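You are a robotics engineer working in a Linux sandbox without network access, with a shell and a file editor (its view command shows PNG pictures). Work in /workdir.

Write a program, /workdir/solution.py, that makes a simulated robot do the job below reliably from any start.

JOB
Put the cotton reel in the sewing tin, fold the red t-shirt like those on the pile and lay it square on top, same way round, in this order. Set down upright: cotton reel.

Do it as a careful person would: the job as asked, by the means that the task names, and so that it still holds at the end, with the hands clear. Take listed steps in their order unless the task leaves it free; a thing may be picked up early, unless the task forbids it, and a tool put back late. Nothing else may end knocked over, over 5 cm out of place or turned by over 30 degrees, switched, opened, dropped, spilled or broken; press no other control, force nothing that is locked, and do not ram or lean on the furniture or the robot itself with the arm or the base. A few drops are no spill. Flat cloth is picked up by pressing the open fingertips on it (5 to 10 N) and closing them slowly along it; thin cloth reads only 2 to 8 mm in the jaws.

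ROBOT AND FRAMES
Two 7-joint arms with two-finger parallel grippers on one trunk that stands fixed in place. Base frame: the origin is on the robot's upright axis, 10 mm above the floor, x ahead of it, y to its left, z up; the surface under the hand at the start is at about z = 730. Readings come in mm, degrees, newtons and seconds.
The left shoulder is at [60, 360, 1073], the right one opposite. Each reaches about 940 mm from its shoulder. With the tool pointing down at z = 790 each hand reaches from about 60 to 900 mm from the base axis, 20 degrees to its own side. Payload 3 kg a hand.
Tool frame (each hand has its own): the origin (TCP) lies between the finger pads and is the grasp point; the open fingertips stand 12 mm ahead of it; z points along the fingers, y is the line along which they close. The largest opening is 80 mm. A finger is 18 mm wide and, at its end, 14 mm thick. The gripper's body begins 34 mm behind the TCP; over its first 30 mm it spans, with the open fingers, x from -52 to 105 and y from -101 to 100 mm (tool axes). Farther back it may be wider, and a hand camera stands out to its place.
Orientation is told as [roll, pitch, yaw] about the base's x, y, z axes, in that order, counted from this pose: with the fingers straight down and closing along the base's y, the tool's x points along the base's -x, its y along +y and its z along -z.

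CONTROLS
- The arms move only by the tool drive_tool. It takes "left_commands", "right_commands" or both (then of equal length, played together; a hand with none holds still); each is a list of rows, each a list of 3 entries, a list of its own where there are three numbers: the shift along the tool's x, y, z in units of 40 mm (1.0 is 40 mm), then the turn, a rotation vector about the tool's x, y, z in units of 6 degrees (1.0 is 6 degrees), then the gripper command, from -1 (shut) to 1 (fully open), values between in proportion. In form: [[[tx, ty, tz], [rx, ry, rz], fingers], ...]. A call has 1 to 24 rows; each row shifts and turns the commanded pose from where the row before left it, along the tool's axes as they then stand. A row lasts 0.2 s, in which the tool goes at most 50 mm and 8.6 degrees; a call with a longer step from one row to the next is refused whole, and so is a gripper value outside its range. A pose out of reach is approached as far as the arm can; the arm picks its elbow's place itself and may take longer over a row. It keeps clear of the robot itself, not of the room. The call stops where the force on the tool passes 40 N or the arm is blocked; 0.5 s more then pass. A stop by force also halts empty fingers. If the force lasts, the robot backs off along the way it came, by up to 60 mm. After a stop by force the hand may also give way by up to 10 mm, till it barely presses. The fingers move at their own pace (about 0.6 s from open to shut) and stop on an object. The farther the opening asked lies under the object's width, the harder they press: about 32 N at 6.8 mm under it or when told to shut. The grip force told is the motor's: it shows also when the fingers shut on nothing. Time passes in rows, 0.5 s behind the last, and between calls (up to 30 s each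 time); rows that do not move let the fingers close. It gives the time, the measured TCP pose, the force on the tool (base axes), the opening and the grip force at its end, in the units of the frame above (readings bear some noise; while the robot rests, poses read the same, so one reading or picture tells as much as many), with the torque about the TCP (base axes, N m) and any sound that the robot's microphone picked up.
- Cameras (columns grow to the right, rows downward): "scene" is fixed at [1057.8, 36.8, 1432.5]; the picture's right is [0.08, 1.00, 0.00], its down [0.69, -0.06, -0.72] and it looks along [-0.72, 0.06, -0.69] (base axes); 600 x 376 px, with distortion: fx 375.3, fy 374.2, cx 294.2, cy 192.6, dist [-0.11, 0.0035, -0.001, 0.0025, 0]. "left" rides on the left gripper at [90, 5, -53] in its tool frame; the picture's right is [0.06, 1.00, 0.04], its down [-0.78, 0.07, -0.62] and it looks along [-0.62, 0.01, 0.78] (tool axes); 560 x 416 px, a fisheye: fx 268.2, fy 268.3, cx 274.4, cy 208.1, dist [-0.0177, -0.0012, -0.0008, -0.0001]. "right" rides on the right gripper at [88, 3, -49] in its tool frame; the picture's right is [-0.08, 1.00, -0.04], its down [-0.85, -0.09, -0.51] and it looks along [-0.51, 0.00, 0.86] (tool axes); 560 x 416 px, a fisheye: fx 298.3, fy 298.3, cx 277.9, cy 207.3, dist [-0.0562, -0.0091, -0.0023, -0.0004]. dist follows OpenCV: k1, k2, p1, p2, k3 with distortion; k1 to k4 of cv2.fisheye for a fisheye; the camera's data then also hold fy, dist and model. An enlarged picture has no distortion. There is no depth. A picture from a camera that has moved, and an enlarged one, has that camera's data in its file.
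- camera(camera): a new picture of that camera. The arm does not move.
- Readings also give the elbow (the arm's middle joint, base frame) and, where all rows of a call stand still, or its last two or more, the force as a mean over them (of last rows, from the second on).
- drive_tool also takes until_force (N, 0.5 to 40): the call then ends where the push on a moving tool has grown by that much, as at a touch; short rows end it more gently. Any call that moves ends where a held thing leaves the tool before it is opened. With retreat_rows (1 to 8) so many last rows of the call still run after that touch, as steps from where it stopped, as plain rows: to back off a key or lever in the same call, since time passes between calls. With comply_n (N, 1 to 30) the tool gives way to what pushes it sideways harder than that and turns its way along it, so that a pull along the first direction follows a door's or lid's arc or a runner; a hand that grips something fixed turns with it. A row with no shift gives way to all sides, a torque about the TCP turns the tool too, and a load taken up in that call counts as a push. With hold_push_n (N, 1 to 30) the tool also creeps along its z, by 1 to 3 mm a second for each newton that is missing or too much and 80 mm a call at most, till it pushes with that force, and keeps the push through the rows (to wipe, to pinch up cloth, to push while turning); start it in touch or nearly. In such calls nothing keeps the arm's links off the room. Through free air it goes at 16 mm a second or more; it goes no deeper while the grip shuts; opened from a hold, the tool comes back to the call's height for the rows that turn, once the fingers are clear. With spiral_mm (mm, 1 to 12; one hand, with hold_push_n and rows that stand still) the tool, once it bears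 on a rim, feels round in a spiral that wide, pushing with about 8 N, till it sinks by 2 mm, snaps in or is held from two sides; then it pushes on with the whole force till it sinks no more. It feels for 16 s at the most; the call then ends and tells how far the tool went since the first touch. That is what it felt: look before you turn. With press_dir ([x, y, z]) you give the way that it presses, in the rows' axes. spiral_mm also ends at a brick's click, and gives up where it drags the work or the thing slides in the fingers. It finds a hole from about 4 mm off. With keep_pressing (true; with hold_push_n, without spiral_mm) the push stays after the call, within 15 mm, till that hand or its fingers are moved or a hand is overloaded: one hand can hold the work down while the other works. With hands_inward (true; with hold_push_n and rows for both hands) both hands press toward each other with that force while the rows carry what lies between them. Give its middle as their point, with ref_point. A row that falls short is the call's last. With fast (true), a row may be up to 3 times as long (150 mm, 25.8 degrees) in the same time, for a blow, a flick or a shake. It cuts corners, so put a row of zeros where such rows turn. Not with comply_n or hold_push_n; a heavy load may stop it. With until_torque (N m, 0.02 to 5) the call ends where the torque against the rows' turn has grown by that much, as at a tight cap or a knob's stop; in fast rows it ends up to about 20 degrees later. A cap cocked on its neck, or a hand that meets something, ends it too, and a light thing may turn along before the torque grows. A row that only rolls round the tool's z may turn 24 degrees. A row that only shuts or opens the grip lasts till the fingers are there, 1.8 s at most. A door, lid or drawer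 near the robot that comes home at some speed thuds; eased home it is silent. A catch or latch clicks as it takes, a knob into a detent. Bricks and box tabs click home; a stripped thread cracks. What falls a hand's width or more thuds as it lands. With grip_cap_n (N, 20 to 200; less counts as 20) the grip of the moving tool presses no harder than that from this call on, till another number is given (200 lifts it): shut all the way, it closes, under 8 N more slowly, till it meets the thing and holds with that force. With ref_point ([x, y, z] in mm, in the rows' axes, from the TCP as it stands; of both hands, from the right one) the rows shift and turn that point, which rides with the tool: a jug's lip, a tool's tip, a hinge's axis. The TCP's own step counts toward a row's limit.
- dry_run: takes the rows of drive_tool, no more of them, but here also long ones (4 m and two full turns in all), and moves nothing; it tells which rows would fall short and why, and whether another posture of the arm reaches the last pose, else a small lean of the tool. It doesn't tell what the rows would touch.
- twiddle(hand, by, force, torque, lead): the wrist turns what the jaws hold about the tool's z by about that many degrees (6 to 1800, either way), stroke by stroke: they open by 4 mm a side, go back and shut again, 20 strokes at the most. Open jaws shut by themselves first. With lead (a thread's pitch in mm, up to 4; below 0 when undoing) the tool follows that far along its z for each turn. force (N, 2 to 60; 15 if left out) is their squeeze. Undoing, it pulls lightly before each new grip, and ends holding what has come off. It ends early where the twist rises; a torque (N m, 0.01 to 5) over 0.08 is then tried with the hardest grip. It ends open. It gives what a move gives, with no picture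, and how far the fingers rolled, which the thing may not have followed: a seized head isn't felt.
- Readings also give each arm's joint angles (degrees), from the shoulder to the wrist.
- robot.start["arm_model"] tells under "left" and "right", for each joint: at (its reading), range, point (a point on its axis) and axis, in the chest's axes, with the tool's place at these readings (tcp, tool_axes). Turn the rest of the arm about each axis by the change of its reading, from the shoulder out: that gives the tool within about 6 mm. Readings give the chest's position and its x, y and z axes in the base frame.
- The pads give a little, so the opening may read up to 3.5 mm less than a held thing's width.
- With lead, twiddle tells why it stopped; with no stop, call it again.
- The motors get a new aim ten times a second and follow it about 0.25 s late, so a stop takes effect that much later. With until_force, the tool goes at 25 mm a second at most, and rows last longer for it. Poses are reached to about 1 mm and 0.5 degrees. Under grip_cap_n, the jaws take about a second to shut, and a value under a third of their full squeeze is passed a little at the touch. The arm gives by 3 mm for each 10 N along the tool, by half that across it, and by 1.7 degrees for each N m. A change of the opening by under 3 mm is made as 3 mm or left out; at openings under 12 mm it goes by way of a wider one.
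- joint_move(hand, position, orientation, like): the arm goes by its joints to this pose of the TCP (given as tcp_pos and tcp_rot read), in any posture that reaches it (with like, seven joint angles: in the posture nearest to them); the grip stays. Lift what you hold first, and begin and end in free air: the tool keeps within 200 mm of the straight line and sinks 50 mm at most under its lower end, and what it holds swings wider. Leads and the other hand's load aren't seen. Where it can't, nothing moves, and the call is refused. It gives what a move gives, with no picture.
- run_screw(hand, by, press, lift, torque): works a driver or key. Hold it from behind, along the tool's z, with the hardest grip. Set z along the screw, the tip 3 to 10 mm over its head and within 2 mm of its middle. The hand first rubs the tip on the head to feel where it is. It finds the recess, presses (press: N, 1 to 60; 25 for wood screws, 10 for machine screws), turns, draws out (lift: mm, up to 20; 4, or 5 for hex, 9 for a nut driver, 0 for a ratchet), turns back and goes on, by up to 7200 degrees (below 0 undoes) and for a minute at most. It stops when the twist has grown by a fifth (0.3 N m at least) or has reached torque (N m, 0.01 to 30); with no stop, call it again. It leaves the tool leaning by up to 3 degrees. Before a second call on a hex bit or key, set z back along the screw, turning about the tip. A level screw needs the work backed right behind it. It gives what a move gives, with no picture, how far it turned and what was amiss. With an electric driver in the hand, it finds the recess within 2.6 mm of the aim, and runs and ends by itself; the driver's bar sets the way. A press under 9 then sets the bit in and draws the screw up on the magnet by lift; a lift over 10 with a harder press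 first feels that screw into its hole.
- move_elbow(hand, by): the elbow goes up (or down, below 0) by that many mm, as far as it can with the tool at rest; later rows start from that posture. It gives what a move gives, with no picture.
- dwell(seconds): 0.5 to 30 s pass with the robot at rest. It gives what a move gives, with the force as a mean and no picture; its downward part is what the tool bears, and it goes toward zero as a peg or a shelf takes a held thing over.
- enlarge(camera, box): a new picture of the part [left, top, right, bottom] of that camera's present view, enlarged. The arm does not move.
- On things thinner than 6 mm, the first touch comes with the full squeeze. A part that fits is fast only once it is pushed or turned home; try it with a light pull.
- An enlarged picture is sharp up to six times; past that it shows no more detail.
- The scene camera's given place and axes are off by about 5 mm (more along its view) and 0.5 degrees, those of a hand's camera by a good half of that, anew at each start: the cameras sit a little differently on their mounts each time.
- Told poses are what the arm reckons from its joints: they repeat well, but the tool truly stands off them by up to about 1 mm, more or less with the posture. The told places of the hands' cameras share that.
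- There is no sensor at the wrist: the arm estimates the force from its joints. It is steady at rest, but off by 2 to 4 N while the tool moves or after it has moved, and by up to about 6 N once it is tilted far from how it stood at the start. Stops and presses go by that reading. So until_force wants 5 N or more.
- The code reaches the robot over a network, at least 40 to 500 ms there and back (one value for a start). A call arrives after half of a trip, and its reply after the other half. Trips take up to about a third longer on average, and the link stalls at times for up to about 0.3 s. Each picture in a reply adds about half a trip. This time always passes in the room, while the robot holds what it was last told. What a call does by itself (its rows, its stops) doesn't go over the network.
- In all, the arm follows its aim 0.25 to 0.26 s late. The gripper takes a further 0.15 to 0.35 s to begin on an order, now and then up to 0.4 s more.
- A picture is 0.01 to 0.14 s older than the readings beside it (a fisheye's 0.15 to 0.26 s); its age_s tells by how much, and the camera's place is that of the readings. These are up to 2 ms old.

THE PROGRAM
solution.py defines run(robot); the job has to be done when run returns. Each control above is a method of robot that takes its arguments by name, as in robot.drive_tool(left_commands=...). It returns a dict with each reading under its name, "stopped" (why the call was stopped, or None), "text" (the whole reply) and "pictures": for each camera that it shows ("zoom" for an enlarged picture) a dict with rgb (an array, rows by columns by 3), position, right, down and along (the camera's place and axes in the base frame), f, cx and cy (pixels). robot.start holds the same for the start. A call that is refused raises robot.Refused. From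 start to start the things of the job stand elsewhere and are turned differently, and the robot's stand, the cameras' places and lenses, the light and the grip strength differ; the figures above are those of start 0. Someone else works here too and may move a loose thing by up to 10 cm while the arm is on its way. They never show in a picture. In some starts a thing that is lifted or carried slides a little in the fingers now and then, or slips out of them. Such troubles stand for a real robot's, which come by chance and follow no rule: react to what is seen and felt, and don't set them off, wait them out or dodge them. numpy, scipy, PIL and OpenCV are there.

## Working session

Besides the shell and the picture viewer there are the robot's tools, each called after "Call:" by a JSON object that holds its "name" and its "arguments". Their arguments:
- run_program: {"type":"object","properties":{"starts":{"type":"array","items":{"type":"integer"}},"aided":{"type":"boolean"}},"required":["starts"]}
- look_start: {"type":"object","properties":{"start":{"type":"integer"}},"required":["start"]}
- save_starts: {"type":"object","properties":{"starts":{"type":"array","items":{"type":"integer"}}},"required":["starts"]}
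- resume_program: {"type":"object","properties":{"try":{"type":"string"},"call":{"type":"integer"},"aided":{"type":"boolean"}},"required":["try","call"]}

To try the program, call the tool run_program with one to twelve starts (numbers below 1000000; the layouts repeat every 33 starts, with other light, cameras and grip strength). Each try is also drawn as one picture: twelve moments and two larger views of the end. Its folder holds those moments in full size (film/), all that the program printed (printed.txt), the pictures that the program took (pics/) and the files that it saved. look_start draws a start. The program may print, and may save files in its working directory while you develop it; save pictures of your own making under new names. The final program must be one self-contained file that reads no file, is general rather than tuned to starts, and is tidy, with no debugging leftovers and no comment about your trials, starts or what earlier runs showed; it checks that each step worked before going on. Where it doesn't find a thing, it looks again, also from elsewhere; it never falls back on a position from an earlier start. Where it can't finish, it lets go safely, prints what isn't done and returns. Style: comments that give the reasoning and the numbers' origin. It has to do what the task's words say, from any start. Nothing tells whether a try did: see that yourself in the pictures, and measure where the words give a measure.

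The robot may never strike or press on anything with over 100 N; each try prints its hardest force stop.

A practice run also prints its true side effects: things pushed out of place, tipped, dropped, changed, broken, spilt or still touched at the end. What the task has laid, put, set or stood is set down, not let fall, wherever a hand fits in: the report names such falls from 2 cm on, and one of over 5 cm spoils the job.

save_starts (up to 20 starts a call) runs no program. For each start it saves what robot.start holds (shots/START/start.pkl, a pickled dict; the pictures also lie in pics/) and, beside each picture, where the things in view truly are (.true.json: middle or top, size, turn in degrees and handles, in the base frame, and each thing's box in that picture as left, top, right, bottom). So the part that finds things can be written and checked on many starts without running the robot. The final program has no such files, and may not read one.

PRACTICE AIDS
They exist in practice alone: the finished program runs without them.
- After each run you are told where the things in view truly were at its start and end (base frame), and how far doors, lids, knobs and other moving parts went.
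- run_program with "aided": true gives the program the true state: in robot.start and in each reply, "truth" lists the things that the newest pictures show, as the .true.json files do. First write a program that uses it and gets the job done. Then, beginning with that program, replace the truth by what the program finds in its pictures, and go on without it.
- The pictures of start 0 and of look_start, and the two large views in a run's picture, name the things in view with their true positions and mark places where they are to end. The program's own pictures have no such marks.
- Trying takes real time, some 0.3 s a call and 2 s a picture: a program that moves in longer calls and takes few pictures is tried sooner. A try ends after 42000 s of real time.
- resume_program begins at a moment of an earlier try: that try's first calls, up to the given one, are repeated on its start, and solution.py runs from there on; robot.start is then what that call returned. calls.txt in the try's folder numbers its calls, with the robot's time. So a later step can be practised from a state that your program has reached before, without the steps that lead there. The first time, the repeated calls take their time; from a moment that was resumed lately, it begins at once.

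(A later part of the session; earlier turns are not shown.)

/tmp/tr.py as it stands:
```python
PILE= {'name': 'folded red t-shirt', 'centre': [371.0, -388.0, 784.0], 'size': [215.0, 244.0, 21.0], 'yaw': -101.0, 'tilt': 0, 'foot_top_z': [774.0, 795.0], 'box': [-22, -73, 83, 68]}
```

```bash
cd /workdir && cat src/b_vision.py
```

```text
# ---------------------------------------------------------------- vision

# Left half of the outline of the spread shirt (a, c), measured in pictures from above:
# hem, armpit, the sleeve's two corners, shoulder line, neck. Its scale is fitted.
HEM_CORNER, ARMPIT, CUFF_LOW, CUFF_TOP = (0, 181), (292, 183), (279, 219), (383, 277)
NECK = 484
HALF_SHIRT = np.array([(0, 0), HEM_CORNER, ARMPIT, CUFF_LOW, CUFF_TOP, (443, 175), (484, 68), (496, 57),
                       (NECK, 20), (NECK, 0)], float)


def project(picture, points):
    """Pixels of points in a hand camera's (fisheye) picture, and the angle off its axis."""
    offset = points - np.asarray(picture["position"])
    x, y, z = (offset @ np.asarray(picture[axis]) for axis in ("right", "down", "along"))
    off_axis = np.hypot(x, y) + 1e-9
    angle = np.arctan2(off_axis, z)
    gain = angle * np.polyval([*picture["dist"][::-1], 1], angle ** 2) / off_axis
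    return picture["cx"] + picture["f"] * gain * x, picture["cy"] + picture["fy"] * gain * y, angle


class View:
    """A hand camera's picture, laid flat on the level plane through `centre`."""

    def __init__(self, picture, centre, radius, cell=2.0):
        self.picture, self.cell = picture, cell
        self.eye = np.asarray(picture["position"], float)
        steps = np.arange(-radius, radius, cell)
        self.points = Frame(centre, 0).at(*np.meshgrid(steps, steps, indexing="ij"))
        column, row, angle = project(picture, self.points)
        rgb = cv2.GaussianBlur(np.asarray(picture["rgb"], np.float32), (0, 0), 0.7)
        rgb = cv2.remap(rgb, column.astype(np.float32), row.astype(np.float32), cv2.INTER_LINEAR)
        self.seen = (rgb.max(axis=2) > 14) & (angle < 1.15) & ~self._behind_fingers()
        # Ratios of the channels hardly change with shade; the 4 calms the grain in the dark.
        self.red, self.green, self.blue = np.log(rgb + 4).transpose(2, 0, 1)
        self.warmth = self.red - self.blue
        # Wood also has more red than green, but unlike the cloth it is yellowish too.
        self.redness = self.red - self.green - (self.green - self.blue) / 2

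    def _behind_fingers(self):
        pose = self.picture["pose"]
        eye, rays = (self.eye - pose.point) @ pose.axes(), (self.points - self.eye) @ pose.axes()
        reach = (eye[0] - 10) / np.maximum(-rays[..., 0], 1e-6)     # to the fingers' near faces
        across = np.abs(eye[1] + reach * rays[..., 1]) - pose.opening / 2
        depth = eye[2] + reach * rays[..., 2]
        return (depth < -28) | ((depth < TIP + 3) & (across > -8) & (across < 50) & (reach < 1))

    def blobs(self, mask, least, most=np.inf):
        """Connected parts of a mask, holes filled, with areas (mm2) in a range; largest first."""
        mask = cv2.morphologyEx((mask & self.seen).astype(np.uint8), cv2.MORPH_OPEN, np.ones((3, 3), np.uint8))
        outlines, _ = cv2.findContours(mask, cv2.RETR_EXTERNAL, cv2.CHAIN_APPROX_SIMPLE)
        return [cv2.fillPoly(np.zeros_like(mask), [outline], 1) > 0
                for outline in sorted(outlines, key=cv2.contourArea, reverse=True)
                if least <= cv2.contourArea(outline) * self.cell ** 2 <= most]

    def area(self, blob):
        return blob.sum() * self.cell ** 2

    def middle(self, blob):
        return self.points[blob].mean(axis=0)

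    def distance(self, blob):
        """Signed distance to a blob's edge, negative inside."""
        outside, inside = (cv2.distanceTransform(part.astype(np.uint8), cv2.DIST_L2, 5) for part in (~blob, blob))
        return np.where(blob, 0.5 - inside, outside - 0.5) * self.cell

    def around(self, blob, near, far):
        distance = self.distance(blob)
        return (distance > near) & (distance < far) & self.seen

    def cells(self, points):
        return (points - self.points[0, 0])[..., :2] / self.cell

    def sample(self, image, points):
        return ndimage.map_coordinates(image, self.cells(points).T, order=1, mode="nearest", output=float)

    def covered_by(self, points):
        """The cells that a convex body, given by points on it, hides from the camera."""
        rays = points - self.eye
        flat = self.eye + rays * (self.points[0, 0, 2] - self.eye[2]) / np.minimum(rays[:, 2:], -10)
        hull = cv2.convexHull(self.cells(flat)[:, ::-1].round().astype(np.int32))
        return cv2.fillConvexPoly(np.zeros(self.seen.shape, np.uint8), hull, 1) > 0


def red_patches(view, least):
    """Patches of red cloth of at least that area, largest first. Cameras and light differ, so the
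    level is set between the cloth and the wood round it, nearer the wood as sheen pales the cloth."""
    warm = view.redness[view.seen & (view.warmth > 0.3) & (view.red > 3.7)]
    if warm.size < 500:
        return []
    wood, cloth = np.percentile(warm, [15, 95])
    for _ in range(3):
        blobs = view.blobs(view.redness > wood + 0.42 * (cloth - wood), least)
        if not blobs:
            return []
        cloth, wood = np.median(view.redness[blobs[0]]), np.median(view.redness[view.around(blobs[0], 8, 40)])
    return blobs if cloth - wood > 0.15 else []


def match_height(pictures, centre, radius, heights):
    """The height at which two pictures of a level, patterned surface agree best."""
    def agreement(z):
        first, second = (View(picture, at_height(centre, z), radius) for picture in pictures)
        both = first.seen & second.seen
        return np.corrcoef(first.green[both], second.green[both])[0, 1]

    return max(heights, key=agreement)


def shirt_outline(scale):
    return np.concatenate([along_polyline(HALF_SHIRT * (1, side), 10) for side in (1, -1)]) * scale


def fit_outline(view, blob, outline, guess, free_scale=False):
    """Lays an outline on a blob's edge, heedless of parts that are missing or turned over.
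    Returns its frame, its scale and the share of it that lies within 6 mm of the edge."""
    distance = view.distance(blob)

    def frame(values):
        return Frame(at_height(values, guess.origin[2]), values[2])

    def misses(values):
        return view.sample(distance, frame(values).at(*(outline * (values[3] if free_scale else 1)).T))

    values = [*guess.origin[:2], guess.heading, 1.0]
    for tolerance in (15, 3):
        values = least_squares(misses, values, loss="cauchy", f_scale=tolerance, x_scale=[1, 1, 0.2, 0.003],
                               bounds=([-np.inf] * 3 + [0.85], [np.inf] * 3 + [1.15]), max_nfev=25).x
    return frame(values), values[3], np.mean(np.abs(misses(values)) < 6)


def fit_box(view, blob, heading):
    """The rectangle that follows a blob's edge, with the axis nearest to `heading` ahead."""
    points = view.points[blob]
    edge = view.points[blob & ~ndimage.binary_erosion(blob)]
    angle = cv2.minAreaRect(edge[:, :2].astype(np.float32))[2]
    guess = Frame(points.mean(axis=0), heading + wrap(angle - heading, 90))

    def box(values):
        return Box(at_height(values, guess.origin[2]), *values[2:])

    def misses(values):
        a, c = box(values).local(edge)
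        return np.maximum(np.abs(a) - values[3] / 2, np.abs(c) - values[4] / 2) + view.cell / 2

    size = [np.std(side) * 12 ** 0.5 for side in guess.local(points)]
    return box(least_squares(misses, [*guess.origin[:2], guess.heading, *size], loss="soft_l1", f_scale=5).x)


def fit_folded(view, blob, heading):
    """A folded shirt's rectangle, collar ahead. The chest print lies nearer the fold than
    the collar; `heading` decides only where no print shows."""
    printed = (view.distance(blob) < -12) & (view.green > np.median(view.green[blob]) + 0.7) & view.seen
    if view.area(printed) > 300:
        offset = view.middle(blob) - view.middle(printed)
        if np.linalg.norm(offset) > 15:
            heading = heading_of(offset)
    return fit_box(view, blob, heading)


def find_edge(points, guess, out):
    """How far toward `out` from a guess the cloth ends, over a finger's width."""
    a, c = Frame(guess, heading_of(out)).local(points)
    band = a[(np.abs(c) < 10) & (np.abs(a) < 90)]
    if len(band) < 20:
        raise Trouble("the t-shirt's edge is not where it should be")
    return np.percentile(band, 99)


def find_corner(points, guess, out, aside):
    """Where the cloth's edges facing `out` and `aside` meet near a guess. They are
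    taken 24 from the corner, which may itself be round."""
    for first, second in [(out, aside), (aside, out)] * 3:
        guess = guess + first * find_edge(points, guess - 24 * second, first)
    return guess


@dataclass
class Disc:
    middle: np.ndarray
    diameter: float
    roundness: float
    blob: np.ndarray


def find_discs(view, mask, smallest, largest):
    """Round patches of a mask that stand on the table: what lies round them is coloured,
    unlike the grey floor and the white robot. Their hulls bridge glare and holes."""
    discs = []
    for part in view.blobs(mask, 0.25 * smallest ** 2, largest ** 2):
        centre, radius = cv2.minEnclosingCircle(view.points[part][:, :2].astype(np.float32))
        diameter = 2 * radius + view.cell / 2
        if not smallest < diameter < largest:
            continue
        blob = view.covered_by(view.points[part])
        roundness = view.area(blob) / (np.pi * diameter ** 2 / 4)
        ring = view.around(blob, 5, 25)
        if roundness > 0.7 and ring.any() and np.mean(np.abs(view.warmth[ring]) > 0.3) > 0.5:
            discs.append(Disc(at_height(centre, view.points[0, 0, 2]), diameter, roundness, blob))
    return discs


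def find_tin(view):
    """The tin is the one blue, round thing, a hand's span across. Glare pales its floor,
    so paler levels are tried too."""
    discs = [disc for level in (-0.3, -0.05, 0.2) for disc in find_discs(view, view.warmth < level, 85, 175)
             if np.percentile(view.warmth[disc.blob], 25) < -0.45]
    return max(discs, key=lambda disc: disc.roundness, default=None)


def find_flange(view):
    """The reel's cream top. Wood and cloth hold little blue, so it stands out most in that
    channel; several levels are tried, and the roundest, best set-off disc is taken."""
    def merit(disc):
        contrast = np.median(view.blue[disc.blob]) - np.percentile(view.blue[view.around(disc.blob, 5, 25)], 80)
        return min(contrast, 0.6) * disc.roundness

    pale = (view.red - view.green < 0.25) & (view.warmth > -0.25)
    discs = [disc for level in (4.5, 4.7, 4.9, 5.1) for disc in find_discs(view, pale & (view.blue > level), 23, 46)]
    return max((disc for disc in discs if merit(disc) > 0.25), key=merit, default=None)



def find_lying_reel(view):
    """A reel on its side: red thread between two thin, pale bars. Returns a frame along its axis."""
    spots = view.points[::2, ::2][((view.redness > 0.5) & ndimage.minimum_filter(view.seen, 40))[::2, ::2]]
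    if not len(spots):
        return None

    def bar(heading, a):
        offsets = Frame(np.zeros(3), heading).at(a, np.linspace(-12, 12, 4))
        return np.mean([view.sample(view.blue, spots + offset) for offset in offsets], axis=0)

    def best(heading, half):
        merits = np.minimum(*(bar(way, half) - np.maximum(bar(way, half + 16), bar(way, half - 12))
                              for way in (heading, heading + 180)))
        return merits.max(), Frame(spots[merits.argmax()], heading)

    merit, frame = max((best(heading, half) for heading in range(0, 180, 6) for half in (19, 21, 23, 25)),
                       key=lambda found: found[0])
    return frame if merit > 0.2 else None
```

```bash
cd /workdir && sed -n 1,420p src/c_job.py
```

```text
# ---------------------------------------------------------------- the job

REEL_HEIGHT = 48    # usual for a reel, and about that of the tin; the true one is triangulated
REEL_RADIUS = 16    # of its flanges
PILE_HEIGHT = 60    # three shirts; the true one is triangulated too
FOLD_ROOM = 5       # a side fold is round, and so ends about that far inside its line
TAPER = 15          # deeper flaps at the hem stay shut while the packet hangs, and hidden under the chest
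# How much cloth a pinch gathers. More layers need more, or the lowest stays behind.
CUFF_BITE, CORNER_BITE, HEM_BITE, CREASE_BITE = 18, 26, 30, 26
HEM_OVER = 12
END_LEAN = -10
ARC = 0.5, 0.85
SKEW_GAIN = 1
END_HEIGHT = 42


@dataclass(frozen=True)
class Pinch:
    """A grip on the edge that faces `out`, `inset` from its corner toward `aside` (with no inset,
    anywhere on that edge). One finger stands `bite` inside the edge. The other sweeps in from
    beside the cloth, so that it also takes the lowest layer."""
    corner: np.ndarray
    out: np.ndarray
    aside: np.ndarray
    inset: float
    bite: float
    yaw: float
    tilt: float = 3.0       # lowers the outer fingertip by the cloth's thickness, onto the table

    def fitted(self, cloth):
        if self.inset:
            return replace(self, corner=find_corner(cloth, self.corner, self.out, self.aside))
        return replace(self, corner=self.corner + self.out * find_edge(cloth, self.corner, self.out))

    def pose(self, hand):
        opening = self.bite + 16
        point = self.corner - self.inset * self.aside + (opening / 2 - self.bite) * self.out
        upright = Pose(point + (TIP + self.tilt) * UP, self.yaw, opening, -self.tilt * self.out)
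        # A lean along the edge adds reach and leaves both fingertips down.
        outward = self.aside * np.sign(self.aside @ (point - shoulder(hand)))
        leaning = [upright.but(lean=upright.lean + lean * outward) for lean in range(0, 15 if self.tilt < 4 else 5, 2)]
        return next((pose for pose in leaning if stretch(hand, pose) < LONGEST - 20), leaning[-1])


def ducked(pose):
    """The right hand under the left arm. It leans so that its top, 300 over the fingers,
    keeps to x = 330, where that arm's elbow arches highest."""
    return pose.but(lean=np.array([np.clip(np.degrees((pose.point[0] - 330) / 300), -15, 22), pose.lean[1], 0]))


def poses_of(pinches):
    return {hand: pinch.pose(hand) for hand, pinch in pinches.items()}


class Job:
    def __init__(self, robot):
        self.hands = Hands(robot)
        self.table = TABLE_GUESS
        self.near_edge = None   # the table reaches at least this near to the robot
        self.tin = self.pile = None
        self.shirt = None       # frame at the middle of the hem
        self.scale = 1.0
        self.packet = None      # the folded shirt, still face down, with its crease ahead

    # -- getting about

    def travel(self, hand, pose):
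        """Up, across and down: a few cm over the pile, the tallest thing there, and no
        higher, to pass under the other arm. A hand rises and sinks on its own side."""
        route = [self.hands.pose[hand], pose]
        if np.linalg.norm((pose.point - route[0].point)[:2]) > 40:
            rises = [max(0, self.table + 105 - end.point[2]) for end in route]
            route = [end.moved(rise * (UP + direction(90 * SIDE[hand]))) for end, rise in zip(route, rises)]
            # A leaning hand's camera hangs lower.
            route = [way.but(lean=np.zeros(3)) if way.point[2] < self.table + 170 and way.axes()[2, 0] < 0 else way
                     for way in route]
        route = [route[0].toward(route[1], share) for share in np.linspace(0, 1, 4)] + [pose]
        self.hands.go(hand, *[within_reach(hand, way) for way in route])

    def park(self, hand):
        """Out of the other arm's way and of its camera's."""
        side = SIDE[hand]
        self.travel(hand, Pose(np.array([600, 470 * side, self.table + 150]), -90 * side))
        self.hands.untwist(hand)

    def look(self, hand, point, height, radius):
        self.travel(hand, viewing_pose(point, height, -90 * SIDE[hand]))
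        self.hands.untwist(hand)
        return self.glance(hand, point, radius)

    def glance(self, hand, point, radius):
        return View(self.hands.picture(hand), point, radius, max(1.0, radius / 250))

    def cloth(self, view):
        """The shirt in a view: the largest red patch that is not the pile."""
        if self.pile:
            rim = self.pile_rim()
            view.seen &= ~view.covered_by(np.concatenate([rim, rim + (self.table - rim[0, 2]) * UP]))
        blobs = red_patches(view, 1500)
        if not blobs:
            raise Trouble("the t-shirt is not to be seen")
        return blobs[0]

    def survey(self, point, height):
        """The cloth from above, with the left hand's camera."""
        rise = self.table + 280 - self.hands.pose["left"].point[2]
        if rise > 0:
            self.hands.shift(["left"], rise * UP)   # lets the right hand out from under that arm
        self.park("right")
        view = self.look("left", at_height(point, self.table + 4), height, 0.85 * height)
        return view, self.cloth(view)

    def pile_rim(self):
        """The lower shirts of a pile stand out from the top one by up to 15."""
        return Box(self.pile.origin, self.pile.heading, self.pile.length + 30, self.pile.width + 30).rim()

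    def obstacles(self):
        """Points along the upper edges of the pile and the tin."""
        return np.concatenate([self.pile_rim(), circle(at_height(self.tin.middle, self.table + 60),
                                                       self.tin.diameter / 2 + 4)])

    def clear(self, pose, shifts):
        """For each shift of a pose near the table: are the gripper's body and its camera clear?"""
        x, y, z = np.moveaxis((self.obstacles() - (pose.point + shifts)[:, None]) @ pose.axes(), -1, 0)
        body = (np.abs(x) < 52) & (np.abs(y) < 108)
        camera = (x > 0) & (x < 130) & (np.abs(y) < 45)
        return ~((body | camera) & (z < -28)).any(axis=1)

    def workable(self, hand, pose, shifts):
        reach = stretch(hand, pose, shifts)
        # Nearer to the other shoulder than this, the wrist meets that arm.
        apart = np.linalg.norm((pose.point + shifts - shoulder(hand) * (1, -1, 1))[:, :2], axis=1) > 240
        return (reach > SHORTEST) & (reach < LONGEST - 6) & apart & self.clear(pose, shifts)

    def least_shift(self, poses, pushing, cloth, aim=0.0, back=340, room=None):
        """No slide if all poses are workable. Else the one nearest to `aim` that makes them so, leaves
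        `room` between the cloth and the other things and goes at most `back` toward the table's edge."""
        hull, obstacles = cv2.convexHull(cloth[:, :2].astype(np.float32)), self.obstacles()

        def gap(shift):
            return -max(cv2.pointPolygonTest(hull, point[:2] - shift[:2], True) for point in obstacles)

        none = np.zeros(3)
        room = room or min(gap(none), 20)
        if gap(none) >= room and all(self.workable(hand, pose, none[None]) for hand, pose in poses.items()):
            return none
        grid = Frame(none, 0).at(*np.mgrid[-340:161:10, -380:201:10])
        shifts = grid.reshape(-1, 3)
        fine = np.all([self.workable(hand, pose, shifts) for hand, pose in poses.items()]
                      + [self.clear(pose, shifts) for pose in pushing.values()], axis=0)
        # The cloth follows only roughly, so the slide aims well inside what would do.
        shifts = grid[(ndimage.distance_transform_edt(fine.reshape(grid.shape[:2])) > 1.5) & (grid[..., 0] >= -back)]
        x, y, _ = (shifts - aim).T
        for shift in shifts[np.argsort(np.hypot(2 * x, y))]:
            if gap(shift) >= room:
                return shift
        raise Trouble("there is no room to work on the t-shirt")

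    # -- finding the things

    def find_shirt(self):
        """Looks from above where the left hand starts, then from other places."""
        start = self.hands.robot.start["left_tcp_pos"]
        for x, y in [(560, start[1] - 60), (680, 200), (500, 420), (500, 80)]:
            view = self.look("left", np.array([x, y, self.table + 3]), 560, 560)
            for blob in red_patches(view, 15000)[:1]:
                guesses = [Frame(view.middle(blob) - 250 * direction(heading), heading)
                           for heading in range(-180, 180, 45)]
                fits = [fit_outline(view, blob, shirt_outline(1), guess, True) for guess in guesses]
                frame, self.scale, share = max(fits, key=lambda fit: fit[2])
                if share > 0.6:
                    self.shirt = Frame(at_height(frame.origin, self.table), wrap(frame.heading))
                    return
        raise Trouble("no spread t-shirt was found")

    def search(self, find, name, height, likely):
        """Looks for a thing with the right hand's camera, first where it is likely to be."""
        for x, y in [likely[:2], (450, -100), (700, -150), (650, -400), (420, -350), (450, 120)]:
            found = find(self.look("right", np.array([x, y, self.table + height]), 430, 420))
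            if found:
                return found
        raise Trouble(f"the {name} was not found")

    def pile_in(self, view):
        """A red patch of a folded shirt's size, well beside the loose one or where it was seen before."""
        for blob in red_patches(view, 25000):
            middle = view.middle(blob)
            placed = np.linalg.norm((middle - self.pile.origin)[:2]) < 130 if self.pile \
                else abs(self.shirt.local(middle)[1]) > 300
            if placed and view.area(blob) < 90000:
                return fit_folded(view, blob, self.shirt.heading)
        return None

    def flange_in(self, view):
        view.seen &= ~view.covered_by(self.pile.rim())      # its print is pale too
        return find_flange(view)

    def top_of_pile(self, likely):
        """The rectangle of the uppermost shirt, at the height of its print. From straight
        above it hides the lower ones; its outline lies half its thickness, 10, under its top."""
        rough = self.search(self.pile_in, "pile", PILE_HEIGHT, likely)
        pictures = [self.look("right", rough.at(a, 0), 320, 10).picture for a in (140, 0)]
        top = match_height(pictures, rough.at(-15, 0), 80, self.table + np.arange(10.0, 130.0))
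        box = self.pile_in(View(pictures[1], at_height(rough.origin, top - 10), 260, 1.0))
        if not box:
            raise Trouble("the pile was not found again")
        return Box(box.at(0, 0, 10), box.heading, box.length, box.width)

    def take_stock(self):
        self.park("right")
        self.find_shirt()
        # Between the sleeve and the hem's corner there is bare table.
        self.table = self.hands.feel("left", Pose(self.shirt.at(170, 215, 50), self.shirt.heading - 90), 70)
        self.find_shirt()
        self.near_edge = self.shirt.at(*shirt_outline(self.scale).T)[:, 0].min()
        self.park("left")
        self.pile = self.top_of_pile(self.shirt.at(80, -460))
        self.tin = self.search(find_tin, "sewing tin", REEL_HEIGHT, self.pile.at(280, 40))

    # -- the reel

    def sight_reel(self, top, yaw):
        """Top of the reel, where the lines of sight from two heights over it cross."""
        lines = []
        for height in (130, 50):
            self.travel("right", Pose(top + height * UP, yaw))
            view = self.glance("right", top, 170)
            flange = self.flange_in(view)
            if not flange:
                return None
            lines.append((view.eye, flange.middle - view.eye))
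            top = flange.middle
        (first, first_ray), (second, second_ray) = lines
        share = np.linalg.lstsq(np.stack([first_ray, -second_ray], axis=1), second - first, rcond=None)[0]
        crossing = second + share[1] * second_ray
        agree = np.linalg.norm(first + share[0] * first_ray - crossing) < 5 and abs(crossing[2] - top[2]) < 15
        return crossing if agree else None

    def stow_reel(self):
        """Ends when a look shows the reel's top inside the tin."""
        likely, handled = self.shirt.at(40, -240), False
        yaw = self.pile.heading + 90    # jaws along the pile's side keep the gripper's long body off it
        for _ in range(7):
            try:
                if handled:
                    self.right_reel(likely)
                likely = self.search(self.flange_in, "cotton reel", REEL_HEIGHT, likely).middle
                if np.linalg.norm(likely - self.tin.middle) < self.tin.diameter / 2 - 10:
                    return
                top = self.sight_reel(likely, yaw)
                if top is None:
                    continue
                self.take_reel(Pose(top - 10 * UP, yaw))
                self.carry_reel()
            except Slipped:
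                pass
            likely, handled = self.hands.pose["right"].point, True
            self.leave_reel()
        raise Trouble("the cotton reel could not be stood in the tin")

    def take_reel(self, pose):
        self.travel("right", pose.moved(45 * UP))
        if self.hands.go("right", pose, step=4, until_force=10):
            raise Slipped("something is in the fingers' way")
        self.hands.grip(["right"], 0)
        if self.hands.width("right") < REEL_RADIUS:
            raise Slipped("the fingers missed the reel")
        return self.hands.pose["right"]

    def lower_reel(self, pose):
        self.hands.go("right", pose.moved(20 * UP), step=20, carrying=True)
        self.hands.go("right", pose.moved(-12 * UP), step=2, until_force=5, carrying=True)

    def leave_reel(self):
        self.hands.grip(["right"], max(self.hands.width("right"), 2 * REEL_RADIUS) + 20)
        self.hands.shift(["right"], 90 * UP, step=25)

    def see_lying_reel(self, likely):
        """Two looks, the second from straight above; None where no reel lies."""
        for _ in range(2):
            view = self.look("right", at_height(likely, self.table + 1.5 * REEL_RADIUS), 260, 180)
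            reel = None if self.flange_in(view) else find_lying_reel(view)
            if not reel:
                return None
            likely = reel.origin
        return Frame(at_height(likely, self.table), reel.heading)

    def right_reel(self, likely):
        """Stands the reel up again if it has fallen over."""
        reel, heading = self.see_lying_reel(likely), self.pile.heading
        if not reel:
            return
        # Held high, by its flanges' faces, it can be taken even next to the pile. It is laid
        # parallel to the pile's side and more than half the gripper's body away from it.
        held = self.take_reel(Pose(reel.at(0, 0, REEL_RADIUS + TIP), 90 + wrap(reel.heading, 180), 68))
        spot = at_height(self.pile.at(0, self.pile.width / 2 + 125), held.point[2])
        self.hands.go("right", held.moved(20 * UP), step=10, carrying=True)
        self.lower_reel(Pose(spot, heading + 90, 0))
        self.leave_reel()
        reel = self.see_lying_reel(spot)
        if not reel:
            return
        # A quarter turn of the hand rights it. The camera's side can dip by only 24 degrees so near the table.
        reel = Frame(reel.origin, heading + wrap(reel.heading - heading, 180))
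        held = self.take_reel(Pose(reel.at(-12, 0, REEL_RADIUS + 5), reel.heading, 60, 24 * reel.ahead))
        upright = Pose(at_height(spot, self.table + REEL_HEIGHT - 12), heading, 0, -64 * direction(heading))
        self.hands.go("right", held.moved(30 * UP), upright.moved(25 * UP), step=10, carrying=True)
        self.lower_reel(upright)
        self.leave_reel()

    def carry_reel(self):
        """Just over the pile and the tin's rim, with a last look in case the tin has been moved."""
        held = self.hands.pose["right"]
        self.hands.go("right", held.moved(85 * UP), step=15, carrying=True)
        for _ in range(3):
            down = within_reach("right", held.but(point=at_height(self.tin.middle, held.point[2])))
            self.hands.go("right", down.moved(85 * UP), step=30, carrying=True)
            before, self.tin = self.tin, find_tin(self.glance("right", self.tin.middle, 220)) or self.tin
            if np.linalg.norm(self.tin.middle - before.middle) < 25:
                break
        down = down.but(point=at_height(self.tin.middle, held.point[2]))
        self.hands.go("right", down.moved(70 * UP), step=25, carrying=True)
        self.lower_reel(down)

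    # -- handling cloth

    def slide(self, pushing, shift, turn=0.0):
        """Cloth clings to the fingertips and to itself better than to the table, so all
        its layers follow fingertips that press on it."""
        pushing = {hand: within_reach(hand, within_reach(hand, pose.moved(shift)).moved(-shift))
                   for hand, pose in pushing.items()}
        for hand, pose in pushing.items():
            self.travel(hand, pose.moved(45 * UP))
        self.hands.move({hand: [pose.moved(10 * UP)] for hand, pose in pushing.items()}, step=20)
        self.hands.play({hand: [self.hands.pose[hand]] * 8 for hand in pushing}, hold_push_n=PRESS)
        ends = {hand: self.hands.pose[hand].moved(shift) for hand in pushing}
        self.hands.move({hand: [end, end.but(yaw=end.yaw + turn)] for hand, end in ends.items()},
                        step=15, hold_push_n=PRESS)
        self.hands.shift(pushing, 55 * UP)

    def slide_shirt(self, pushing, shift):
        self.slide(pushing, shift * (1 + 15 / np.linalg.norm(shift)))   # it stretches before it follows
        self.shirt = Frame(self.shirt.origin + shift, self.shirt.heading)

    def pinch(self, pinches):
        """Takes hold with both hands, aiming by a close look, and tries again where one is empty."""
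        for _ in range(4):
            aimed = {}
            for hand, pinch in pinches.items():
                self.travel(hand, pinch.pose(hand).moved(45 * UP))
                view = self.glance(hand, pinch.corner + 4 * UP, 110)
                aimed[hand] = pinch.fitted(view.points[self.cloth(view)])
            self.close_on(aimed)
            pinches = {hand: replace(pinch, bite=pinch.bite + 4, inset=1.2 * pinch.inset)
                       for hand, pinch in aimed.items() if not self.hands.holds(hand)}
            if not pinches:
                self.hands.mark()
                return
            self.hands.grip(pinches, 35)
        raise Trouble("the cloth could not be pinched up")

    def close_on(self, pinches):
        """Presses the fingertips down and shuts them slowly. The hand goes inward by half of what
        they shut, a row later since the fingers lag, so that the inner finger stays in its place."""
        poses = poses_of(pinches)
        self.hands.move({hand: [pose.moved(30 * UP), pose.moved(5 * UP)] for hand, pose in poses.items()}, step=20)
        rows = int(max(pose.opening for pose in poses.values()) / 5.5)
        paths = {}
        for hand, pinch in pinches.items():
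            pose = self.hands.pose[hand]
            # Orders under 3 mm are left out, so the last 12 are shut in one.
            openings = [pose.opening] * 5 + list(np.linspace(pose.opening, 12, rows)) + [0] * 3
            paths[hand] = [pose.moved(pinch.out * (max(before, 3) - pose.opening) / 2).but(opening=now)
                           for before, now in zip(openings, openings[1:])]
        self.hands.play(paths, hold_push_n=PRESS)
        # Shut while pressing, the fingers may stop short of their full squeeze. The pleat
        # stays between them while they are eased a little and shut anew.
        weak = [hand for hand in pinches if self.hands.squeeze(hand) < 14]
        self.hands.grip(weak, 7)
        self.hands.grip(weak, 0)

    def carry(self, routes, step=22):
        """Where the cloth leaves one hand, the other lays it back as it was."""
        try:
            self.hands.move(routes, step=step, carrying=True)
        except Trouble:
            self.hands.retrace()
            raise

    def between_hands(self, heading):
        middle = np.mean([pose.point for pose in self.hands.pose.values()], axis=0)
        return Frame(at_height(middle, self.table), heading)

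    def abreast(self, frame, stations, wider=0):
        """Routes of the hands side by side through stations (a, z, lean ahead), as far apart as
        they are now. They lean apart by 6 degrees, which keeps the wrists from each other."""
        half = np.linalg.norm(self.hands.pose["left"].point - self.hands.pose["right"].point) / 2 + wider / 2
        return {hand: [within_reach(hand, Pose(frame.at(a, side * half, z), frame.heading - 90 * side, 0,
                                               lean * frame.ahead - 6 * side * frame.left), frame.ahead)
                       for a, z, lean in stations] for hand, side in SIDE.items()}

    def let_go(self, onward):
        """Opens, then goes on a little, so that the trailing fingers brush the edge flat."""
        self.hands.grip(SIDE, 40)
        self.hands.shift(SIDE, 25 * onward + 4 * UP, 30 * onward + 40 * UP, step=20)

    def set_down(self):
        """Lowers whatever the hands hold till it is borne, lets go and lifts them off."""
        holding = {hand: pose for hand, pose in self.hands.pose.items() if self.hands.holds(hand)}
        self.hands.move({hand: [pose.but(point=at_height(pose.point, self.table + TIP + 10))]
                         for hand, pose in holding.items()}, step=5, until_force=6)
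        self.hands.grip(SIDE, 50)
        self.hands.shift([hand for hand in SIDE if self.hands.pose[hand].point[2] < self.table + 140], 55 * UP)

    def persist(self, step, *arguments):
        """Each step begins with a look, so one that goes wrong can be begun anew."""
        for _ in range(2):
            try:
                return step(*arguments)
            except Trouble:
```

```bash
cd /workdir && sed -n 421,1000p src/c_job.py; cat dev/m_all.py dev/mk2.sh dev/mkd.sh dev/m_d1.py
```

```text
                self.set_down()
        return step(*arguments)

    # -- the sides

    def see_shirt(self, open_sides):
        """Finds the shirt anew by its middle and the sides that still lie open; returns its points."""
        middle = self.shirt.at(250, 45 * sum(open_sides))
        view, blob = self.survey(middle, 540)
        outline = shirt_outline(self.scale)
        outline = outline[np.isin(np.sign(outline[:, 1]), open_sides) | (np.abs(outline[:, 1]) < 70)]
        guesses = self.shirt, Frame(self.shirt.origin + at_height(view.middle(blob) - middle, 0), self.shirt.heading)
        frame, _, share = max((fit_outline(view, blob, outline, guess) for guess in guesses), key=lambda fit: fit[2])
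        if share < 0.4:
            raise Trouble("the t-shirt has lost its shape")
        self.shirt = frame
        return view.points[blob]

    def both_ends(self, toward):
        """Where to press on a shirt with folded sides. Cloth can be pulled but not pushed, so the
        left hand is near the side that leads; the right one has to stay off the pile."""
        shirt = self.shirt
        return {"right": ducked(Pose(shirt.at(55, 20 + 30 * toward, TIP + 4), shirt.heading + 180, 20)),
                "left": Pose(shirt.at(345, 55 * toward, TIP + 6), shirt.heading - 160, 20)}

    def side_pinches(self, side):
        """Left hand at the cuff, right hand at the hem's corner, cameras away from the robot."""
        shirt = self.shirt
        low, top, hem = (shirt.at(a * self.scale, side * c * self.scale) for a, c in (CUFF_LOW, CUFF_TOP, HEM_CORNER))
        cuff = heading_of(top - low)
        return {"left": Pinch(top, direction(cuff + 90 * side), direction(cuff), 35, CUFF_BITE, cuff - 180),
                "right": Pinch(hem, side * shirt.left, -shirt.ahead, 18, CORNER_BITE, shirt.heading + 180)}

    def bring_side_in_reach(self, side, open_sides):
        for attempt in range(5):
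            cloth = self.see_shirt(open_sides)
            pinches, shirt = self.side_pinches(side), self.shirt
            if side > 0:
                # The strip that is left should end up between the arms.
                pushing, aim = self.both_ends(-1), min(0, 150 - shirt.at(NECK, 0)[1]) * direction(90)
            else:
                pushing, aim = {"left": Pose(shirt.at(260, 150 - 7 * attempt, TIP + 3), shirt.heading - 70, 50)}, 0.0
            shift = self.least_shift(poses_of(pinches), pushing, cloth, aim,
                                     pinches["right"].corner[0] - self.near_edge + 15)
            if not shift.any():
                return pinches, cloth
            self.slide_shirt(pushing, shift)
        raise Trouble("the t-shirt could not be slid into reach")

    def stroke_out(self, hand, pinch, lacking):
        """A corner that is turned over lies as far inside the outline as it lacks outside. Shut
        fingertips, 7 over the table and so just over the flat cloth, push it back out."""
        outward = lacking / np.linalg.norm(lacking)
        end = within_reach(hand, Pose(pinch.corner + (TIP + 7) * UP, pinch.yaw, 0))
        end = end.moved(np.sin(np.radians(np.linalg.norm(end.lean))) * 10 * UP)     # a leaning tip's edge hangs lower
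        begin = end.moved(-2 * lacking - 30 * outward)
        self.travel(hand, begin.moved(45 * UP))
        self.hands.go(hand, begin, end, step=12)
        self.hands.shift([hand], 55 * UP)

    def spread_side(self, side, open_sides):
        """Brings a side into reach and its corners flat; returns the pinches for it."""
        for attempt in range(3):
            pinches, cloth = self.bring_side_in_reach(side, open_sides)
            lacks = {hand: at_height(pinch.corner - cloth[np.linalg.norm(cloth - pinch.corner, axis=1).argmin()], 0)
                     for hand, pinch in pinches.items()}
            turned = [hand for hand in SIDE if np.linalg.norm(lacks[hand]) > 25]
            if not turned or attempt == 2:
                break
            self.stroke_out(turned[0], pinches[turned[0]], lacks[turned[0]])
        if "left" in turned:
            # A sleeve that is tucked under ends up inside the fold anyway: it is taken as it lies.
            shirt = self.shirt
            pinches["left"] = Pinch(shirt.at(360 * self.scale, side * 230), side * shirt.left, shirt.ahead, 0,
                                    CORNER_BITE, shirt.heading - 180).fitted(cloth)
        return pinches

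    def fold_arc(self, hand, side):
        """Takes a pinched edge over to its mirror image in the fold line. The arc lies between
        a half circle, which would drag the shirt, and a triangle, which would let the flap sag."""
        pose = self.hands.pose[hand]
        a, c = self.shirt.local(pose.point)
        line = side * (self.pile.width / 2 + FOLD_ROOM - (TAPER if hand == "right" else 0))
        twist = 2 * wrap(self.shirt.heading - pose.yaw, 180)
        arc = []
        for share in np.linspace(0, 1, 15)[1:]:
            across = ARC[0] * np.cos(np.pi * share) + (1 - ARC[0]) * (1 - 2 * share)
            rise = ARC[1] * (ARC[0] * np.sin(np.pi * share) + (1 - ARC[0]) * (1 - abs(1 - 2 * share)))
            point = self.shirt.at(a, line + (c - line) * across, TIP + 3 + abs(c - line) * rise + 14 * share)
            lean = (1 - share) * pose.lean + 25 * share * side * self.shirt.left
            arc.append(Pose(point, pose.yaw + twist * share, 0, lean))
        return [within_reach(hand, ducked(way) if hand == "right" else way) for way in arc]

    def fold_side(self, side, still_open):
        pinches = self.spread_side(side, [side] + still_open)
        # The right hand goes first: the left forearm then bars its way.
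        self.pinch({"right": pinches["right"]})
        self.hands.go("right", within_reach("right", ducked(self.hands.pose["right"].moved(6 * UP))))
        self.pinch({"left": pinches["left"]})
        self.carry({hand: self.fold_arc(hand, side) for hand in SIDE}, step=42)
        self.let_go(-side * self.shirt.left)
        cloth = self.see_shirt(still_open)
        if np.percentile(side * self.shirt.local(cloth)[1], 99.5) > self.pile.width / 2 + 35:
            raise Trouble("a side of the t-shirt did not stay folded")

    # -- the half fold

    def end_pinches(self, box, end, bite, tilt):
        """Hands side by side, cameras outward, at the corners of a box's far (1) or near (-1) end."""
        return {hand: Pinch(at_height(box.at(end * box.length / 2, side * (box.width / 2 - 10)), self.table),
                            end * box.ahead, side * box.left, 17, bite, box.heading - 90 * side, tilt)
                for hand, side in SIDE.items()}

    def see_strip(self):
        view, blob = self.survey(self.shirt.at(250, 0), 450)
        strip = fit_box(view, blob, self.shirt.heading)
        self.shirt = Frame(at_height(strip.at(-strip.length / 2, 0), self.table), strip.heading)
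        return strip, view.points[blob]

    def bring_hem_in_reach(self):
        for _ in range(5):
            strip, cloth = self.see_strip()
            pinches = {hand: pinch.fitted(cloth) for hand, pinch in self.end_pinches(strip, -1, HEM_BITE, 5).items()}
            shift = self.least_shift(poses_of(pinches), {}, cloth, back=0)
            if not shift.any():
                return pinches
            self.slide_shirt(self.both_ends(np.sign(shift @ strip.left)), shift)
        raise Trouble("the t-shirt could not be slid into reach")

    def fold_in_half(self):
        self.pinch(self.bring_hem_in_reach())
        held = self.between_hands(self.shirt.heading)
        # The strip is first drawn nearer, till the right hand reaches its neck upright.
        length, back = NECK * self.scale - HEM_BITE, 0
        while stretch("right", Pose(held.at(length - back - 25, -95, 45), 90)) > LONGEST \
                and held.at(-back, 0)[0] > max(200, self.near_edge - 170):
            back += 10
        self.carry(self.abreast(held, [(0, 35, 0), (-back, 45, 0)], wider=6))
        self.hands.mark()
        held = Frame(held.at(-back, 0), held.heading)
        # A half circle about the crease to be; from its top the neck is in view.
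        self.carry(self.abreast(held, [(40, 110, 0), (120, 170, 0), (220, 200, 0)]))
        view = self.glance("left", held.at(length - 40, 0, 3), 220)
        a, c = held.local(view.points[self.cloth(view)])
        collar = np.percentile(a[np.abs(c) < 80], 99.8)
        # Seen aslant, the thickness of the far side puts the chest's middle 4 too far right.
        held = Frame(held.origin, held.heading + heading_of((collar - 85, c[np.abs(a - collar + 85) < 45].mean() + 4)))
        landing = collar - HEM_BITE - 16 + HEM_OVER
        self.carry(self.abreast(held, [(landing - 120, 170, 0), (landing - 50, 110, -5), (landing - 16, 62, -10),
                                       (landing, 38, -15)]))
        self.let_go(held.ahead)
        self.packet = Frame(held.at(landing - 95, 0), held.heading + 180)

    def see_packet(self):
        """The packet is longer than wide, which tells its heading within a quarter turn either way."""
        view, blob = self.survey(self.packet.origin, 380)
        box = fit_box(view, blob, self.packet.heading)
        if box.width > box.length:
            box = fit_box(view, blob, self.packet.heading + wrap(box.heading + 90 - self.packet.heading, 180))
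        self.packet = Box(at_height(box.origin, self.table), wrap(box.heading), box.length, box.width)
        if box.length > self.pile.length + 60 or box.width > self.pile.width + 45:
            raise Trouble("the t-shirt did not stay folded")
        return view.points[blob]

    def fold(self):
        if abs(self.shirt.heading) > 45 or abs(self.pile.heading) > 45:
            raise Trouble("the collars do not point away from the robot")
        self.persist(self.fold_side, -1, [1])
        self.persist(self.fold_side, 1, [])
        self.persist(self.fold_in_half)
        self.see_packet()

    # -- onto the pile

    def turn_packet(self):
        """Turns the crease away from the robot and into reach; returns the pinches for it."""
        for _ in range(7):
            cloth = self.see_packet()
            packet = self.packet
            # In quarter turns, so that a look tells how far it followed. The hands make up for the last 15.
            whole = wrap(self.pile.heading - 3 - packet.heading)
            turn = np.clip(whole, -100, 100) if abs(whole) > 15 else 0.0
            goal = Box(packet.origin, wrap(packet.heading + (whole if turn else 0)), packet.length, packet.width)
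            pinches = self.end_pinches(goal, 1, CREASE_BITE, 9)
            if turn:
                shift = self.least_shift(poses_of(pinches), {},
                                         circle(packet.origin, np.hypot(packet.length, packet.width) / 2), room=25)
            else:
                pinches = {hand: pinch.fitted(cloth) for hand, pinch in pinches.items()}
                shift = self.least_shift(poses_of(pinches), {}, cloth)
                if not shift.any():
                    return pinches
            self.slide({"left": Pose(packet.at(0, 0, TIP + 10), -80 - turn / 2)}, 1.1 * shift, 1.05 * turn)
            self.packet = Frame(packet.origin + shift, packet.heading + 0.7 * turn)
        raise Trouble("the folded t-shirt could not be turned")

    def lift_packet(self):
        """Peels the packet up from its crease, over its open end, till it hangs free."""
        self.pinch(self.turn_packet())
        self.carry(self.abreast(self.between_hands(self.packet.heading),
                                [(-10, 70, 0), (-55, 170, 0), (-130, 250, 0), (-150, 335, 0)], wider=6))

    def hanging_skew(self):
        """By how many degrees the packet hangs to the left, as it does from unequal pinches.
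        Each hand's camera looks down along one of its sides, to a corner 215 below the fingers."""
        held, corners = self.between_hands(self.packet.heading), []
        for hand, side in SIDE.items():
            view = self.glance(hand, at_height(held.at(0, 100 * side), self.hands.pose[hand].point[2] - 215), 110)
            corners.append(side * np.percentile(side * held.local(view.points[self.cloth(view)])[1], 99.5))
        return heading_of((215, np.mean(corners)))

    def lay_on_pile(self):
        self.park("left")
        pile = self.pile = self.top_of_pile(self.pile.origin)
        self.persist(self.lift_packet)
        # The collar comes down on the far edge; the hands then go round it toward the near one.
        far, near = pile.length / 2 + 25, CREASE_BITE - pile.length / 2
        heading = pile.heading - SKEW_GAIN * np.clip(self.hanging_skew(), -5, 5)
        lane = Frame(pile.at(near + 3, 0) - near * direction(heading), heading)
        self.carry(self.abreast(lane, [(0, 275, 0), (far, 275, 0)]))
        self.hands.move(self.abreast(lane, [(far, 205, 0), (far - 50, 190, END_LEAN / 4), (far - 120, 140, END_LEAN / 2),
                                            (near + 42, 85, END_LEAN), (near + 16, 55, END_LEAN),
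                                            (near, END_HEIGHT, END_LEAN)]), step=22)
        self.let_go(-pile.ahead)
        self.hands.shift(SIDE, 40 * UP)
        self.park("left")
        self.check_pile()

    def check_pile(self):
        pile, top = self.pile, self.top_of_pile(self.pile.origin)
        self.park("right")
        a, c = pile.local(top.rim())
        off = np.abs([a.max() - pile.length / 2, a.min() + pile.length / 2,
                      c.max() - pile.width / 2, c.min() + pile.width / 2]).max()
        if top.origin[2] < pile.origin[2] + 5 or abs(wrap(top.heading - pile.heading)) > 45:
            raise Trouble("the t-shirt does not lie on the pile like the others")
        if off > 25:    # the task's tolerance
            raise Trouble(f"the t-shirt lies {off:.0f} mm off an edge of the pile")


def run(robot):
    job = Job(robot)
    steps = [(job.take_stock, "find the things"), (job.stow_reel, "put the cotton reel in the sewing tin"),
             (job.fold, "fold the t-shirt"), (job.lay_on_pile, "lay it square on the pile")]
    try:
        while steps:
            steps[0][0]()
            steps.pop(0)
    except (Trouble, robot.Refused) as trouble:
        print(f"Not done: {'; '.join(what for _, what in steps)}. Reason: {trouble}.")
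        try:
            job.set_down()
        except (Trouble, robot.Refused) as further:
            print(f"The hands could not be cleared: {further}.")
    else:
        print("Done: the reel stands in the tin and the folded t-shirt lies on the pile.")
VARY=dict(ARC=[(.5,.85),(1,.85),(1,.65)],SKEW_GAIN=[0])
cd /workdir; cat src/a_base.py src/b_vision.py src/c_job.py dev/starts.py dev/wrap.py "$@" > solution.py; python3 dev/lint.py solution.py; date
# mkd.sh layout main
cd /workdir; python3 - $1 > /tmp/tr.py <<'E'
exec(open('/workdir/dev/plan.py').read().split("if __name__")[0])
print('PILE=',truth(int(sys.argv[1])%33)['folded red t-shirt'])
E
bash dev/mk2.sh /tmp/tr.py dev/m_drape.py $2
def whole(robot):
    j,pile,show=setup(robot); far,near=140,-86
    for st in [(0,275,0),(far,275,0),(far,205,0),(far-50,190,-2),(far-120,140,-5),(near+42,85,-10),(near+16,55,-10),(near,42,-10)]:
        j.hands.move(j.abreast(pile,[st]),step=22); show(st)
    j.let_go(-pile.ahead); show('end')
```

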